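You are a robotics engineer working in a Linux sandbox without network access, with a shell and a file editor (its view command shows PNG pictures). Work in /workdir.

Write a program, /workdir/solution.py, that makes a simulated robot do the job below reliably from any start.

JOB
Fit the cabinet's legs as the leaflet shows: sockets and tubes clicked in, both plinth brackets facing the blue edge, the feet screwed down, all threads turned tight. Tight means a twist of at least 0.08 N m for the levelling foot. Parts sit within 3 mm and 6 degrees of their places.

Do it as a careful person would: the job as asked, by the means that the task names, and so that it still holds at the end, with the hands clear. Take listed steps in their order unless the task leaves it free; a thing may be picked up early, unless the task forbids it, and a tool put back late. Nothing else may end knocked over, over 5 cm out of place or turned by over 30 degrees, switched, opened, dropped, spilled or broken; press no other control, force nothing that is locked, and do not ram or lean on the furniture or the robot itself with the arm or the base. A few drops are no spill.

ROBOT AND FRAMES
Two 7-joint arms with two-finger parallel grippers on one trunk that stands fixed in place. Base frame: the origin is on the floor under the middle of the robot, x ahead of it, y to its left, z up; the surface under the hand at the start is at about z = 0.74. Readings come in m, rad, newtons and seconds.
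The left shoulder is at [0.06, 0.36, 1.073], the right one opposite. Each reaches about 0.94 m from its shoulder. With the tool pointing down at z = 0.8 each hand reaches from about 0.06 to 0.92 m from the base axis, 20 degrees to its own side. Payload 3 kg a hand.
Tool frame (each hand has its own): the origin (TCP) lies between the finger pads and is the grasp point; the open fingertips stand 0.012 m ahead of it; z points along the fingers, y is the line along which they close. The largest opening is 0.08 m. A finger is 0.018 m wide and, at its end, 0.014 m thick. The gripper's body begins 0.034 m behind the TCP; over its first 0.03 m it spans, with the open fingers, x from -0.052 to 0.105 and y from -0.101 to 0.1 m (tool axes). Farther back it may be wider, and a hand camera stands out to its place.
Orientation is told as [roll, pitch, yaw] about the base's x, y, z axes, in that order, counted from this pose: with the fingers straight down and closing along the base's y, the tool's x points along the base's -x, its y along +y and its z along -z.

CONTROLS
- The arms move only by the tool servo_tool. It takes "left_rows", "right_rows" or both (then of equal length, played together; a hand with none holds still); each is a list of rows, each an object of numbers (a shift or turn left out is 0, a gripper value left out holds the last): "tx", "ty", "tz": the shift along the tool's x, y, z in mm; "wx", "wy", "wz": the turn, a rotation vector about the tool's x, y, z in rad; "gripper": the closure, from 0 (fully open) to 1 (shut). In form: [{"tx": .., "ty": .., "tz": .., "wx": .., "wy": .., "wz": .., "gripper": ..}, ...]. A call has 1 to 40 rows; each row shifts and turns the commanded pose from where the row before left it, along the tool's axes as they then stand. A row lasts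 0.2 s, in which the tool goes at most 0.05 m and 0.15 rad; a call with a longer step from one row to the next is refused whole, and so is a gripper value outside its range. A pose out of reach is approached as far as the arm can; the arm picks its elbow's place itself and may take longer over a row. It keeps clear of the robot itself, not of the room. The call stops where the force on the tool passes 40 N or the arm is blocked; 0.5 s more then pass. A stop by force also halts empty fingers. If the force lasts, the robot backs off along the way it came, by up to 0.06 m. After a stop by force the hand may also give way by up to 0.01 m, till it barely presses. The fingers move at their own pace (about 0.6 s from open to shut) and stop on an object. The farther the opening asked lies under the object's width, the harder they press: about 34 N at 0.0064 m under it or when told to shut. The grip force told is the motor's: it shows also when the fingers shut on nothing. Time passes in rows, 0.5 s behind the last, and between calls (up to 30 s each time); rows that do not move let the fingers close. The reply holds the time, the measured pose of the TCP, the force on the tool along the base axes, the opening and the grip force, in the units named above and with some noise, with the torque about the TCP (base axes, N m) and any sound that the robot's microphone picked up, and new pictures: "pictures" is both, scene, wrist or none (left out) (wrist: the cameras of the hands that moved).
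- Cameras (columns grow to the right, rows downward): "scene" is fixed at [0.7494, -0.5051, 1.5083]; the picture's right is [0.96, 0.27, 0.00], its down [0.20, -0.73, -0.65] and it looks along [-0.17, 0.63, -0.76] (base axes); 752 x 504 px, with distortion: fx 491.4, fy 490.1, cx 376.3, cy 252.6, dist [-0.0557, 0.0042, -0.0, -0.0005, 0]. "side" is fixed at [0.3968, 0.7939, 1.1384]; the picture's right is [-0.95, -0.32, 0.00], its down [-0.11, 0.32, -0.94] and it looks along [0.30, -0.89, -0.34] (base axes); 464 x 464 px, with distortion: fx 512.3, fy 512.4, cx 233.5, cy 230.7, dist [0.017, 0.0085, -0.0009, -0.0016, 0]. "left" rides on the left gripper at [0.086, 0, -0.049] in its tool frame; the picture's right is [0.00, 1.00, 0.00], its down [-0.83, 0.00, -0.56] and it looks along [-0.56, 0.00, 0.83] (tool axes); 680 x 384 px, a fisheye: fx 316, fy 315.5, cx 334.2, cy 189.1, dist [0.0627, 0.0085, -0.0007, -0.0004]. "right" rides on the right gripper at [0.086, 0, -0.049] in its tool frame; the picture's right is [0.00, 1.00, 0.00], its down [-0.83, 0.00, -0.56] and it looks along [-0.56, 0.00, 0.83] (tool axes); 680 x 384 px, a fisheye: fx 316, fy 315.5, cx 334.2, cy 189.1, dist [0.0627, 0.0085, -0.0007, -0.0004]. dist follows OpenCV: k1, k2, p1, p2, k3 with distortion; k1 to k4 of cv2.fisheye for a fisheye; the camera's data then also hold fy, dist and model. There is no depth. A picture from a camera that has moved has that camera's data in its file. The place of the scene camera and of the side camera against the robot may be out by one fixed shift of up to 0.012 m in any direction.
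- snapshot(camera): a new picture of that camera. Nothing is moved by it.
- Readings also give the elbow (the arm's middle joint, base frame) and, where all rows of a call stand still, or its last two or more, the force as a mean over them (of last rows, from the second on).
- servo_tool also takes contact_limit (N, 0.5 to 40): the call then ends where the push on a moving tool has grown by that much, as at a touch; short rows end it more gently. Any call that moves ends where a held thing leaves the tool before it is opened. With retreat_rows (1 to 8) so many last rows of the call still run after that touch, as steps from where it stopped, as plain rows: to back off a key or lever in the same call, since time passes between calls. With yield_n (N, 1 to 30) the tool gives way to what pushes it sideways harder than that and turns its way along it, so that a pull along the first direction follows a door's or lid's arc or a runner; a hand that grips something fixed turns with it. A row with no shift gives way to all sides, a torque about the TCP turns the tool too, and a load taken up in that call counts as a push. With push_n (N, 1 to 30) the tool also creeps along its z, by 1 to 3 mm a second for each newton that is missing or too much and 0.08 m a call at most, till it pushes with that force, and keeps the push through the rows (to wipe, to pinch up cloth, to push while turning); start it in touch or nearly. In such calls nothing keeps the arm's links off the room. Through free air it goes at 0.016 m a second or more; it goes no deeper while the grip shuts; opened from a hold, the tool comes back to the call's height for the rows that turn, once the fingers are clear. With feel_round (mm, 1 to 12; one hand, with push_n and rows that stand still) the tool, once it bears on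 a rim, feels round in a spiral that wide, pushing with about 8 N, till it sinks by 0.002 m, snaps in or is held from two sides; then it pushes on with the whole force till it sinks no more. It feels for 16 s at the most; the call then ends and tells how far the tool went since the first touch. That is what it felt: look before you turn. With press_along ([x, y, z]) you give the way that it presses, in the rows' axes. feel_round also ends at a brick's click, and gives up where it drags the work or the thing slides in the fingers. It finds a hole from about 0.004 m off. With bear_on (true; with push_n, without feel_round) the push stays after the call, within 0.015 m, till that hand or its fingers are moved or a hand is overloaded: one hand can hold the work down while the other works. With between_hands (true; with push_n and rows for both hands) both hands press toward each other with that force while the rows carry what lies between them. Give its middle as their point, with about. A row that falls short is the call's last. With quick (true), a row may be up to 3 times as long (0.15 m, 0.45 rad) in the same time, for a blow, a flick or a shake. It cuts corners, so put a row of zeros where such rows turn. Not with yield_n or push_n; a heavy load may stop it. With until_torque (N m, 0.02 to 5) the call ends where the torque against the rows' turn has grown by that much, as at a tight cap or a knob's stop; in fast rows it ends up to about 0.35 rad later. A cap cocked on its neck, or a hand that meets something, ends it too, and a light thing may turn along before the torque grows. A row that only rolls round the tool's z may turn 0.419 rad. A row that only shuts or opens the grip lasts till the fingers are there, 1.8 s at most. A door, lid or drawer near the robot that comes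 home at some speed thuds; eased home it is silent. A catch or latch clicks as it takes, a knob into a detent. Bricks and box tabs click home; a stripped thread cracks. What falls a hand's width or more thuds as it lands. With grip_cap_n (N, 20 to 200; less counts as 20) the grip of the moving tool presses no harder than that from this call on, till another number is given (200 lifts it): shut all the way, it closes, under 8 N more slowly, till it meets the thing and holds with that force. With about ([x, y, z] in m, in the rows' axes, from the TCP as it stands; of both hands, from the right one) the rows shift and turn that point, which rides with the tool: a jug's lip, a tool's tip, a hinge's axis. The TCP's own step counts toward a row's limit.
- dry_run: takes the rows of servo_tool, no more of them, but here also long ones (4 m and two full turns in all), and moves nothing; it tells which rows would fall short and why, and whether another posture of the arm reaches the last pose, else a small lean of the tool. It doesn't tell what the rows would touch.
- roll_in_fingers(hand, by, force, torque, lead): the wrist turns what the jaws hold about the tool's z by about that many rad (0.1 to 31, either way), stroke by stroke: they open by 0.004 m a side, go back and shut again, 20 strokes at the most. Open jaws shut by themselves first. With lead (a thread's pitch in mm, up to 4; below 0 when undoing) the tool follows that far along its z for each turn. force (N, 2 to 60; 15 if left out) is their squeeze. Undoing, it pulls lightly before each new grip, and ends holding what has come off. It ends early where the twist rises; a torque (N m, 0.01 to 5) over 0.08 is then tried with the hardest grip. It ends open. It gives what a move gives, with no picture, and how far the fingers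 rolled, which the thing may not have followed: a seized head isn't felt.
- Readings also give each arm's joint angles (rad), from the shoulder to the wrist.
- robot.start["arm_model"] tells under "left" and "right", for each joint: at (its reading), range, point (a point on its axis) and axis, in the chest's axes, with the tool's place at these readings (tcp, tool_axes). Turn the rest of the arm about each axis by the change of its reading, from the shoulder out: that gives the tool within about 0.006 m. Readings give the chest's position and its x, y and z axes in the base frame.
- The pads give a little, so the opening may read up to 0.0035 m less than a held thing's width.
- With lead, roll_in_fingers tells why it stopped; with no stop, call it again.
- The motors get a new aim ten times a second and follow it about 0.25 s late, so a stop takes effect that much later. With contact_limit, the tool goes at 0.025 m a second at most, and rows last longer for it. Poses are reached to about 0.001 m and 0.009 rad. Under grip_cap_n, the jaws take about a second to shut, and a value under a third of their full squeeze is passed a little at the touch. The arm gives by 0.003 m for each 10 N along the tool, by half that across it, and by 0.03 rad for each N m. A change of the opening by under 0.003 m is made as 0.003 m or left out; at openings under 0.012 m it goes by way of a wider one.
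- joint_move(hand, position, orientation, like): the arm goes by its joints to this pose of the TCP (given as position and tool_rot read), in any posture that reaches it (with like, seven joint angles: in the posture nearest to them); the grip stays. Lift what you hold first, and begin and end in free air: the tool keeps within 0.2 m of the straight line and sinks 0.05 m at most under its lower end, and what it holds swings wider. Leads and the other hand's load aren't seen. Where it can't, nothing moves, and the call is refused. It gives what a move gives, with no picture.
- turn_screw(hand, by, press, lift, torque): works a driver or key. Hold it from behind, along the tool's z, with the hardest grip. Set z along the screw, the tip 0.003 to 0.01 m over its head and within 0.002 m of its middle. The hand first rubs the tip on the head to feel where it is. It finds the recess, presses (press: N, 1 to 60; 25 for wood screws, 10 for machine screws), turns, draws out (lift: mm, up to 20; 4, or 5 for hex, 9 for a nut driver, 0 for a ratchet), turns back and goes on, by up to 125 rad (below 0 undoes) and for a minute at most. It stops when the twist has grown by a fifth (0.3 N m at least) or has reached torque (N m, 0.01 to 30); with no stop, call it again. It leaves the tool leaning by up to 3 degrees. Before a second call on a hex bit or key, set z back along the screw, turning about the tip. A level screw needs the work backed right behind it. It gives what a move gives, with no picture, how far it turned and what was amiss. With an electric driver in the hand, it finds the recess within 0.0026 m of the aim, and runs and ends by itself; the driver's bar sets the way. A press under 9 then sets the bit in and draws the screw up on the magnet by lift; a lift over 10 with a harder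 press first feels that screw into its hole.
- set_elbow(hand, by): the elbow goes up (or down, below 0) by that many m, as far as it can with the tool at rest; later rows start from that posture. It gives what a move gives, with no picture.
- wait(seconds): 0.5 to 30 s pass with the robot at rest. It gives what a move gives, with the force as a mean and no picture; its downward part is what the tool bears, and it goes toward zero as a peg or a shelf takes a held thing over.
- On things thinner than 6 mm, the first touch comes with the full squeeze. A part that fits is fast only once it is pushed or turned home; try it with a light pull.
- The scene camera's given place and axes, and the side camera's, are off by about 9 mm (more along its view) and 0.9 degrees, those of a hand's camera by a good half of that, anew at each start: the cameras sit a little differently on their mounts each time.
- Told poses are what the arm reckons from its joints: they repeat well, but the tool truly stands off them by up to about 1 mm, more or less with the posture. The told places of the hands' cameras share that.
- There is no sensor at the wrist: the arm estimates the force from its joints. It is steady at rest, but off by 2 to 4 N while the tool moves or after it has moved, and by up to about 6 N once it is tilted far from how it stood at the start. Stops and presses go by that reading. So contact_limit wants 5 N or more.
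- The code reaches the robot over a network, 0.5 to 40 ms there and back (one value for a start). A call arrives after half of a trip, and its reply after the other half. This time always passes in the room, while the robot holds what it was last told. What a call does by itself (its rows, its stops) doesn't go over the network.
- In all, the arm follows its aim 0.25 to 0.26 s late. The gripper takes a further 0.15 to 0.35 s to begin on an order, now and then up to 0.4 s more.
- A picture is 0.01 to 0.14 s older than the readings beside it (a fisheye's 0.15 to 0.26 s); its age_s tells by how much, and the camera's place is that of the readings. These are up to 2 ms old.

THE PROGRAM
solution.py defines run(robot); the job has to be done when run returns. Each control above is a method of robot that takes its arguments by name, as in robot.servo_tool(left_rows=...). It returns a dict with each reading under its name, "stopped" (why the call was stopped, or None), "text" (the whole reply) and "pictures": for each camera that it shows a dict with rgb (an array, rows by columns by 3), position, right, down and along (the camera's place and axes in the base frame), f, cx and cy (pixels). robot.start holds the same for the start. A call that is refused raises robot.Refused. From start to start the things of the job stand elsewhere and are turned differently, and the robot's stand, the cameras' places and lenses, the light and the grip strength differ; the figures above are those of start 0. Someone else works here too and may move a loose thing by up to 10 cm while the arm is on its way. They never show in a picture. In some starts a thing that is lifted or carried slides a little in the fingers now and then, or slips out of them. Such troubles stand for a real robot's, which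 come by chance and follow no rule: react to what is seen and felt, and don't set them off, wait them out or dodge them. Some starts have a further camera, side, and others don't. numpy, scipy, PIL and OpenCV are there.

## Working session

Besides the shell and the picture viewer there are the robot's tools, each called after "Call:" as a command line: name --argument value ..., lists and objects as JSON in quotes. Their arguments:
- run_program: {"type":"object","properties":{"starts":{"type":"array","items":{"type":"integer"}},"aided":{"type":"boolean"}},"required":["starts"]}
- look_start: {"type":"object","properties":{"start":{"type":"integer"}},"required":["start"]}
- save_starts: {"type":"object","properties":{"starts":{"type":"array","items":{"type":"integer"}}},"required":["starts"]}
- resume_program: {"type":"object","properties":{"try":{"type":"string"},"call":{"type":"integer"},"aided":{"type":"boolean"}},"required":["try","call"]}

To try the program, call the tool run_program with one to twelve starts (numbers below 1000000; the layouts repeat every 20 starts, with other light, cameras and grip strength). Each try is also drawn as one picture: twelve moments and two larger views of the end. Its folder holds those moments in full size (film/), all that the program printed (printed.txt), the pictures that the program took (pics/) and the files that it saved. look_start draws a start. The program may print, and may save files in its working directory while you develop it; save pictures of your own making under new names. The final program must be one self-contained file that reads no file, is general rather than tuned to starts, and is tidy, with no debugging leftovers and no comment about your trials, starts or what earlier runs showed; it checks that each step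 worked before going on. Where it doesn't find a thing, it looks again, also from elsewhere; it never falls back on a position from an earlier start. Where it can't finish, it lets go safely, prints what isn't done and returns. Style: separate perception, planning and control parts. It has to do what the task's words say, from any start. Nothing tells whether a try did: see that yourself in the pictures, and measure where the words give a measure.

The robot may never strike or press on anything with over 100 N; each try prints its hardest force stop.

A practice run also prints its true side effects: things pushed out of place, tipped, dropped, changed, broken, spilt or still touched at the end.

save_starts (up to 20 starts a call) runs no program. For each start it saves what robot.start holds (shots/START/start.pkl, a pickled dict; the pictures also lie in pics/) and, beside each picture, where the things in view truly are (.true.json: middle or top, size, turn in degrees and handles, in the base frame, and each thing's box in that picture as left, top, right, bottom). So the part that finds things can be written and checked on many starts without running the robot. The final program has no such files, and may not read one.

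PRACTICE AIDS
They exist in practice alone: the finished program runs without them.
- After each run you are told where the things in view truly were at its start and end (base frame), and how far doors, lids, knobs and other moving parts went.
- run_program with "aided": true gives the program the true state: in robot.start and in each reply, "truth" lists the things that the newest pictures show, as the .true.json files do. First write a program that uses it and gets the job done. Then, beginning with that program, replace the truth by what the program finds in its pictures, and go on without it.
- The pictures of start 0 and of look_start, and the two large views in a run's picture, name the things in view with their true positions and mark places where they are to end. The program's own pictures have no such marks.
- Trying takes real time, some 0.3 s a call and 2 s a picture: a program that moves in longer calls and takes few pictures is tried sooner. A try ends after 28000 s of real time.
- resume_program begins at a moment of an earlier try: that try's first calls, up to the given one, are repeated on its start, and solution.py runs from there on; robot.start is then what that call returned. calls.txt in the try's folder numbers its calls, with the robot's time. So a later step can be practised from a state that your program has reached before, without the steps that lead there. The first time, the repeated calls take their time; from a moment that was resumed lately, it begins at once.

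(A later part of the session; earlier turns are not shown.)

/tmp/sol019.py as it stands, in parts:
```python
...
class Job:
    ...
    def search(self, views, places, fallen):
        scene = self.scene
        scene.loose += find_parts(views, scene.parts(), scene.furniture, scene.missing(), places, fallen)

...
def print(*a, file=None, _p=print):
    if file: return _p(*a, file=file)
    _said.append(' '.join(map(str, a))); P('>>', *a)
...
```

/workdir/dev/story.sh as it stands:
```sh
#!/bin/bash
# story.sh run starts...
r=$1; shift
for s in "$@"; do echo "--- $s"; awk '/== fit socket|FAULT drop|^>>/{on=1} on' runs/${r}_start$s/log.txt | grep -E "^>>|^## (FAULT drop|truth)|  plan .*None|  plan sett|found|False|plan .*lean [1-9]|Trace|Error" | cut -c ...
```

```bash
cd /workdir; sed -n 353,378p runs/019_start21/log.txt | cut -c1-200; awk '$2>620 && $2<675' runs/019_start21/calls.txt
```

```text
== fit foot leg 4 True calls 227 t 626.8
 632.6 l park<make_way          p=[ 438.7  478.1 1075.1] r=[ 0.1 -0.1  0.1] F=[ 2.9  0.8 -0.7] g=79.7 q=[ 0.3  0.2  1.1 -0.4]   
  plan fitting_plans 3.7s ('right', array([ 631.2, -164.5,  758.3]), 'tilt 0 lean 0 skew 0 w 56')
 635.7 r move<approach          p=[ 630.5 -162.   886.1] r=[ 0.2  0.  61.7] F=[-0.4 -0.9 -0.7] g=80.0 q=[-0.1  0.1  0.7 -0.8]   PIC
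     sight_part foot d=[-0.2 -0.1  0. ] rot=[ 0.  0. -9.] sup=0.89 
 636.9 r settle_at<approach     p=[ 630.  -160.6  871.7] r=[-0.4  0.  52.7] F=[-1.3 -1.   1.2] g=80.0 q=[-0.1  0.1  0.7 -0.6]   
 637.8 r settle_at<approach     p=[ 629.8 -162.3  872.1] r=[ 0.2  0.  52.7] F=[-1.8 -1.2  0.6] g=80.0 q=[-0.1  0.1  0.7 -0.6]   
 638.8 r settle_at<approach     p=[ 630.5 -161.4  872.1] r=[ 0.1  0.  52.7] F=[-1.5 -1.3  0.9] g=80.0 q=[-0.1  0.1  0.7 -0.6]   
 641.5 r creep<approach         p=[ 630.3 -161.3  826.2] r=[ 0.2  0.  52.7] F=[0.  0.6 0.9] g=80.0 q=[-0.1  0.1  0.6 -0.6]   
 643.3 r close_on<pick          p=[ 630.3 -161.3  826.3] r=[ 0.2  0.  52.7] F=[0.1 0.4 1. ] g=55.4 q=[-0.1  0.1  0.6 -0.6]   
 646.1 r move<carry             p=[ 754.8  -47.1 1009. ] r=[ 0.  -0.1 60. ] F=[ 1.2 -0.7  0.8] g=55.4 q=[-0.1  0.1  1.3 -0.6]   PIC
     sight_hold foot d=[-0.1  2.1  0.5] rot=[ 3.2 -1.6  2.6] sup=0.84  0.6s
     sight_leg tube d=[-1.   0.6  0. ] rot=[0. 0. 0.] sup=1.00 [755.9 -50.6 780.7]
 648.2 r settle_at<lead_in      p=[757.3 -45.9 952.3] r=[ 0.   3.7 59.9] F=[-0.5 -0.9  0.6] g=55.4 q=[-0.1  0.   1.3 -0.6]   
 667.5 r feel_in<lead_in        p=[758.3 -44.8 915.2] r=[ 0.2  3.5 59.9] F=[-1.4  1.6  7.4] g=54.9 q=[-0.1  0.   1.2 -0.6]   
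 669.1 r set_gap<let_go         p=[758.3 -45.  915.3] r=[ 0.2  3.5 59.9] F=[ 0.3  1.3 -0.5] g=77.9 q=[-0.1  0.   1.2 -0.6]   
 670.6 r let_go<lead_in         p=[759.4 -41.4 969.8] r=[-0.3  3.6 59.9] F=[-1.2  2.1 -0.3] g=77.9 q=[-0.1  0.   1.3 -0.6]   PIC
     sight_entered foot d=[ 0.1 -1.5  1.5] rot=[-0. -0. -0.] sup=0.91 
     sight_entered foot d=[ 0.1 -1.6 -4.5] rot=[0. 0. 0.] sup=0.89 
     sight_entered foot d=[-0.1 -2.1 -6.6] rot=[-0. -0. -0.] sup=0.31 
     sight_entered foot d=[  0.4  -0.8 -10.3] rot=[-0.  -0.  -0.9] sup=0.25 
     sight_entered foot d=[-0.2 -1.2  2.3] rot=[-0. -0. -0.] sup=0.16 
     sight_entered foot d=[-0.1 -0.6 -3.4] rot=[0. 0. 0.] sup=0.16 
     entered foot over seat [ 0.1 -1.5  1.5] yaw 77.6 
  plan working_plans 0.2s ('right', array([756. , -52.1, 848.4]), 'tilt 0 lean 0 skew 0 w 56')
 672.2 r move<approach          p=[755.5 -49.1 977.1] r=[ 0.1  0.1 54.7] F=[-1.5  0.2  1. ] g=77.9 q=[-0.1  0.   1.2 -0.6]   PIC
225 624.1 s roll_in_fingers
226 625.3 s servo_tool
227 626.8 s servo_tool
228 632.6 s servo_tool
229 632.6 s dry_run
230 635.7 s servo_tool
231 636.9 s servo_tool
232 637.8 s servo_tool
233 638.8 s servo_tool
234 641.5 s servo_tool
235 643.3 s servo_tool
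236 646.1 s servo_tool
237 648.2 s servo_tool
238 667.5 s servo_tool
239 669.1 s servo_tool
240 670.6 s servo_tool
241 670.9 s dry_run
242 672.2 s servo_tool
243 673.4 s servo_tool
```

```bash
cd /workdir; cat > solution.py <<'EOF'
import numpy as np
from scipy.spatial.transform import Rotation
DOWN=np.diag([-1.,1,-1])
def show(r, tag):
    print(tag, round(r['t'],1), np.round(np.array(r['right_position'])*1e3,1), np.round(np.degrees(r['right_tool_rot']),1), np.round(r['right_wrist_force'],1), r.get('heard'), str(r.get('stopped'))[:150])
def run(robot):
    r=robot.start; show(r, 'start')
    def go(r,p,n):
        R=Rotation.from_euler('xyz',r['right_tool_rot']).as_matrix()@DOWN
        d=R.T@(np.array(p)-np.array(r['right_position'])*1e3)/n
        return robot.servo_tool(right_rows=[dict(tx=d[0],ty=d[1],tz=d[2])]*n+[{}])
    r=go(r,(754.3,-48.5,953),5); show(r,'over')
    r=go(r,(754.3,-48.5,953),1); show(r,'over')
    r=robot.servo_tool(right_rows=[{}]*3,push_n=8,feel_round=4); show(r,'feel')
    r=robot.servo_tool(right_rows=[{}]*6,push_n=12); show(r,'push')
EOF
```

```text
(no output)
```

Call:
resume_program --try "runs/019_start21" --call 236

```text
start 21: the program ran to its end; ended at 669 s after 4 calls; force stops 0; side effects: legs foot1 is still touched; picture: runs/022_start21/film.png
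truly, at the start (base frame, m): plinth bracket middle [0.788, 0.308, 0.77], turned -90.0 degrees; plinth bracket middle [0.788, -0.208, 0.77], turned -90.0 degrees; leg socket middle [0.54, 0.263, 0.783], turned -90.0 degrees; leg socket middle [0.63, 0.263, 0.783], turned -90.0 degrees; leg socket middle [0.54, 0.353, 0.783], turned -90.0 degrees; leg socket middle [0.63, 0.353, 0.783], turned -90.0 degrees; leg tube middle [0.715, 0.263, 0.808], turned -90.0 degrees; leg tube middle [0.715, 0.353, 0.808], turned -90.0 degrees; leg tube middle [0.715, -0.163, 0.808], turned -90.0 degrees; leg tube middle [0.715, -0.253, 0.808], turned -90.0 degrees; levelling foot middle [0.54, -0.163, 0.796], turned -90.0 degrees; levelling foot middle [0.63, -0.163, 0.796], turned -90.0 degrees; levelling foot middle [0.54, -0.253, 0.796], turned -90.0 degrees; levelling foot middle [0.63, -0.253, 0.796], turned -90.0 degrees; cabinet floor panel middle [0.665, 0.05, 0.767], turned -90.0 degrees; cabinet legs board middle [0.66, 0.05, 0.76], turned -90.0 degrees
truly, at the end (base frame, m): plinth bracket middle [0.572, 0.15, 0.823], turned -90.0 degrees; plinth bracket middle [0.572, -0.051, 0.823], turned -91.0 degrees; leg socket middle [0.755, -0.051, 0.788], turned -94.0 degrees; leg socket middle [0.575, -0.051, 0.788], turned -149.0 degrees; leg socket middle [0.575, 0.149, 0.788], turned -87.0 degrees; leg socket middle [0.755, 0.149, 0.788], turned -107.0 degrees; leg tube middle [0.755, 0.149, 0.831], turned -87.0 degrees; leg tube middle [0.575, 0.149, 0.831], turned -94.0 degrees; leg tube middle [0.755, -0.051, 0.831], turned -87.0 degrees; leg tube middle [0.575, -0.051, 0.831], turned -81.0 degrees; levelling foot middle [0.755, 0.149, 0.885], turned -77.0 degrees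; levelling foot middle [0.755, -0.051, 0.897], turned -84.0 degrees; levelling foot middle [0.54, -0.253, 0.796], turned -90.0 degrees; levelling foot middle [0.63, -0.253, 0.796], turned -90.0 degrees; cabinet floor panel middle [0.665, 0.049, 0.767], turned -90.0 degrees; cabinet legs board middle [0.66, 0.05, 0.76], turned -90.0 degrees
start 646.1 [ 754.8  -47.2 1009.2] [ 0.  -0.1 60. ] [ 1.2 -0.7  0.8] None None
over 647.8 [754.1 -48.2 952.7] [ 0.  -0.1 59.9] [0.4 0.7 0.2] None None
over 648.8 [754.2 -48.2 953.1] [ 0.  -0.1 59.9] [0.6 0.6 0. ] None None
feel 667.5 [754.9 -49.4 926.8] [-0.1 -0.3 59.9] [-0.8 -0.1 10.2] None None
push 669.2 [754.9 -49.4 926.7] [-0.1 -0.4 59.9] [-1.4 -0.6 11.8] None None
```

```bash
cd /workdir; W=200 dev/story.sh 019 24 25 26 29; grep -h -B1 "slipped" runs/019_start2[49]/log.txt | grep -E "^ *[0-9]" | cut -c1-260
```

```text
--- 24
>> socket on leg 2: the part slipped out of the fingers
     found socket [581.6 233.6 772.4] tilt 32 
  plan fitting_plans 0.2s ('left', array([581.6, 233.6, 772.4]), 'tilt 32 lean 17 skew 15 w 40')
>> tube on leg 3: the part slipped out of the fingers
     found tube [ 714.8 -161.1  757.4] tilt 0 
>> tube on leg 2: the part slipped out of the fingers
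     found tube [653.5 270.5 771.7] tilt 0 
>> bracket on leg 2: the part slipped out of the fingers
     found bracket [808.3 308.5 757.2] tilt 0 
>> All four legs are fitted.
--- 25
>> bracket on leg 1: the fingers met something on their way to the bracket
     found bracket [ 800.  -148.1  756.5] tilt 0 
  plan fitting_plans 0.1s None
  plan setting_down_plans 0.0s None
== fit bracket leg 2 False calls 195 t 460.5
>> Not done: bracket on leg 2, foot on leg 2
--- 26
>> bracket on leg 1: the bracket is not where it was
     found bracket [ 754.8 -152.6  758.1] tilt 0 
  plan working_plans 0.1s None
>> bracket on leg 1: no room to work on the bracket
  plan working_plans 0.1s None
>> bracket on leg 1: no room to work on the bracket
  plan working_plans 0.1s None
>> bracket on leg 1: no room to work on the bracket
  plan working_plans 0.1s None
>> bracket on leg 1: no room to work on the bracket
  plan working_plans 0.1s None
>> bracket on leg 1: no room to work on the bracket
  plan working_plans 0.1s None
>> bracket on leg 1: no room to work on the bracket
  plan working_plans 0.1s None
>> bracket on leg 1: no room to work on the bracket
  plan working_plans 0.1s None
>> bracket on leg 1: no room to work on the bracket
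== fit bracket leg 1 False calls 255 t 553.4
  plan fitting_plans 0.1s None
  plan setting_down_plans 0.0s None
== fit bracket leg 2 False calls 255 t 553.4
>> Not done: bracket on leg 1, foot on leg 1, bracket on leg 2, foot on leg 2
--- 29
>> socket on leg 2: the part slipped out of the fingers
     found socket [539.7 351.5 759.3] tilt 0 
>> foot on leg 2: the part slipped out of the fingers
     found foot [999.8 190.7 957. ] tilt 0 
  plan fitting_plans 0.0s None
  plan setting_down_plans 0.0s None
== fit foot leg 2 False calls 343 t 1156.3
>> Not done: foot on leg 2
 160.9 l move<carry             p=[572.9 155.3 870.4] r=[ 0.2 -0.1  0.3] F=[ 0.7 -0.5  0. ] g=29.8 q=[ 0.7 -0.5  0.7  0.7]  stopped in row 8 (left hand): the held thing left the tool; the commanded pose is now the measured one PIC
 259.2 r move<carry             p=[ 725.3 -133.7  899.6] r=[-0.1  0.1 23.4] F=[-0.4  0.1  0.4] g=0.0 q=[ 0.1 -0.1  0.9 -0. ]  stopped in row 5 (right hand): the held thing left the tool; the commanded pose is now the measured one PIC
 413.8 l move<carry             p=[617.3 214.6 928.2] r=[ 0.  -0.1  0.5] F=[ 1.3 -0.6 -0.1] g=0.0 q=[ 0.5 -0.2  0.8  0.4]  stopped in row 8 (left hand): the held thing left the tool; the commanded pose is now the measured one PIC
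 507.2 l move<carry             p=[762.4 289.3 852.8] r=[-0.1  0.3 -0.1] F=[1.4 1.  1.3] g=0.0 q=[ 0.4 -0.3  0.9  0.3]  stopped in row 5 (left hand): the held thing left the tool; the commanded pose is now the measured one PIC
 205.0 l move<carry             p=[548.1 315.4 844.4] r=[0.2 0.1 6.4] F=[-2.1  3.1  0.7] g=4.3 q=[ 0.5 -0.3  0.5  0.4]  stopped in row 5 (left hand): the held thing left the tool; the commanded pose is now the measured one PIC
 908.8 r move<carry             p=[ 629.2 -251.2  964.6] r=[ 0.1 -0.2  6.3] F=[-0.6  1.1 -1. ] g=1.3 q=[ 0.1 -0.   0.8  0.1] thud, thud, thud stopped in row 4 (right hand): the held thing left the tool; the commanded pose is now the measured one PIC
```

```bash
cd /workdir; for k in foot tube socket bracket; do echo == $k; grep -h "sight_hold $k" runs/019_start*/log.txt | sed 's/ *sight_hold//' | awk '{print}' | python3 -c "
import sys,re,numpy as np
R=[]
for l in sys.stdin:
    m=re.search(r'd=\[(.*?)\] rot=\[(.*?)\] sup=(\S+)',l); d=np.array(m[1].split(),float); r=np.array(m[2].split(),float); R.append((np.hypot(*d[:2]),d[2],np.hypot(*r[:2]),float(m[3])))
R=np.array(R); print(len(R)); np.set_printoptions(precision=1,suppress=True,linewidth=200)
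for n,c in zip(('xy','z','swing','sup*10'),R.T): print(n,np.percentile(c*(10 if n[:3]=='sup' else 1),[0,5,25,50,75,90,95,100]))
"; done
```

```text
== foot
44
xy [0.  0.1 0.4 0.7 0.9 1.4 1.8 2.2]
z [-2.9 -0.4 -0.   0.3  0.6  1.   2.3  2.5]
swing [0.1 0.2 0.5 0.6 0.9 1.8 2.2 3.6]
sup*10 [5.5 6.5 7.  7.7 8.1 8.5 8.6 8.7]
== tube
48
xy [0.1 0.3 0.8 1.1 1.4 1.7 1.8 2.7]
z [-1.1 -0.6 -0.1  0.3  0.7  1.   1.2  1.5]
swing [0.1 0.1 0.2 0.4 0.7 0.9 1.  1.3]
sup*10 [ 8.1  9.   9.7  9.9 10.  10.  10.  10. ]
== socket
48
xy [0.2 0.4 0.8 1.1 1.6 2.1 2.2 3.1]
z [-2.3 -1.6 -0.8 -0.5 -0.1  0.2  0.5  0.8]
swing [0.1 0.2 0.4 0.7 1.3 1.6 1.8 2.6]
sup*10 [ 8.8  9.1  9.5  9.9 10.  10.  10.  10. ]
== bracket
44
xy [0.1 0.2 0.4 0.6 1.2 1.9 2.2 2.8]
z [-2.8 -0.6 -0.4  0.   0.2  0.8  1.   1.4]
swing [ 0.1  0.2  0.5  0.9  1.2  2.   2.3 11. ]
sup*10 [5.5 5.8 6.5 6.9 7.5 7.9 8.  8.3]
```

```bash
cd /workdir; ls shots | tr '\n' ' '; cat dev/mont.py dev/t14.py dev/t15.py; python3 - <<'EOF'
import cv2,numpy as np,glob
ims=[cv2.resize(cv2.imread(glob.glob(f'/workdir/shots/{i}/pics/*scene.png')[0]),(470,315),interpolation=cv2.INTER_AREA) for i in range(12)]
cv2.imwrite('/tmp/m.png',np.vstack([np.hstack(ims[i:i+4]) for i in (0,4,8)]))
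EOF
```

```text
0 1 10 11 12 13 14 15 16 17 18 19 2 3 4 5 6 7 8 9 import sys,cv2,numpy as np,os
# mont.py out cols scale files...
out,cols,sc=sys.argv[1],int(sys.argv[2]),float(sys.argv[3])
ims=[]
for f in sys.argv[4:]:
    crop=None
    if ':' in f: f,c=f.split(':'); crop=[int(v) for v in c.split(',')]
    im=cv2.imread(f)
    if crop: im=im[crop[1]:crop[3],crop[0]:crop[2]]
    if os.environ.get('G'): im=(255*(im/255.)**float(os.environ['G'])).astype(np.uint8)
    im=cv2.resize(im,None,fx=sc,fy=sc,interpolation=cv2.INTER_CUBIC if sc>=1 else cv2.INTER_AREA)
    cv2.putText(im,os.path.basename(f)[:-4],(3,15),0,0.5,(0,255,255),1); ims.append(im)
H=max(i.shape[0] for i in ims);W=max(i.shape[1] for i in ims)
ims=[np.pad(i,((0,H-i.shape[0]),(0,W-i.shape[1]),(0,0))) for i in ims]
while len(ims)%cols: ims.append(np.zeros_like(ims[0]))
cv2.imwrite(out,np.vstack([np.hstack(ims[r:r+cols]) for r in range(0,len(ims),cols)]))
from lib import *
sc,arms=fakescene()
sc.loose=[]
for l in sc.legs: l.fitted=list(l.needs)
for leg in sc.legs[:2]:
  goal=sc.place(BRACKET,leg)
  for arm in arms:
    for th in range(20,52,4):
      R=goal.R@turn(np.pi*Z)@turn(-np.radians(th)*Y)@DOWN
      tip=goal(np.array([.0244,0,.012]))
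      tool=Pose(tip-R@np.array([-.010,0,.012]),R)
      out = wrist(tool, arm.shoulder) - arm.shoulder; length=np.linalg.norm(out)
      slope = (np.arcsin(out[2] / length) - arm.crook - np.arccos((arm.fore ** 2 + length ** 2 - arm.upper ** 2) / (2 * arm.fore * length)))
      under = np.sin(slope) * unit(out * (1, 1, 0)) - np.cos(slope) * Z
      obs=[o for o in sc.obstacles() if o.shape is not BRACKET]
      print(leg.name,arm.side,th,arm.may_reach(tool),'bend %.2f'%(tool.axis@under),'room %.1f'%(1e3*room(arm,tool,.014,obs)),'nofoot %.1f'%(1e3*room(arm,tool,.014,[o for o in obs if o.shape is not FOOT])))
from lib import *
sc,arms=fakescene()
sc.loose=[p for p in sc.loose if p.shape in (FOOT,BRACKET)]
for l in sc.legs: l.fitted=[SOCKET,TUBE]
sc.legs[1].fitted=[SOCKET]
for d in (0,np.pi):
  R=turn((np.pi/2+d)*Z)@turn(np.pi/2*Y)
  t=Part(TUBE,Pose(np.array([.668,.05,.7925])-R[:,2]*.05,R)); sc.loose.append(t)
  G=[g for g in grips(t,arms) if g.hold.tilt>=np.pi-MOST_LEAN]
  for g in cheapest(G)[:12]:
    print(g.arm.side,g.hold.p*1e3,g.tool.axis,g.tool.R[:,0],'self %.1f'%(1e3*room(g.arm,g.tool,g.width+.003,[t])),[(o.shape.name,round(1e3*room(g.arm,g.tool,g.opening,[o]),1)) for o in sc.obstacles(t) if room(g.arm,g.tool,g.opening,[o])<.012])
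  sc.loose.remove(t)
```

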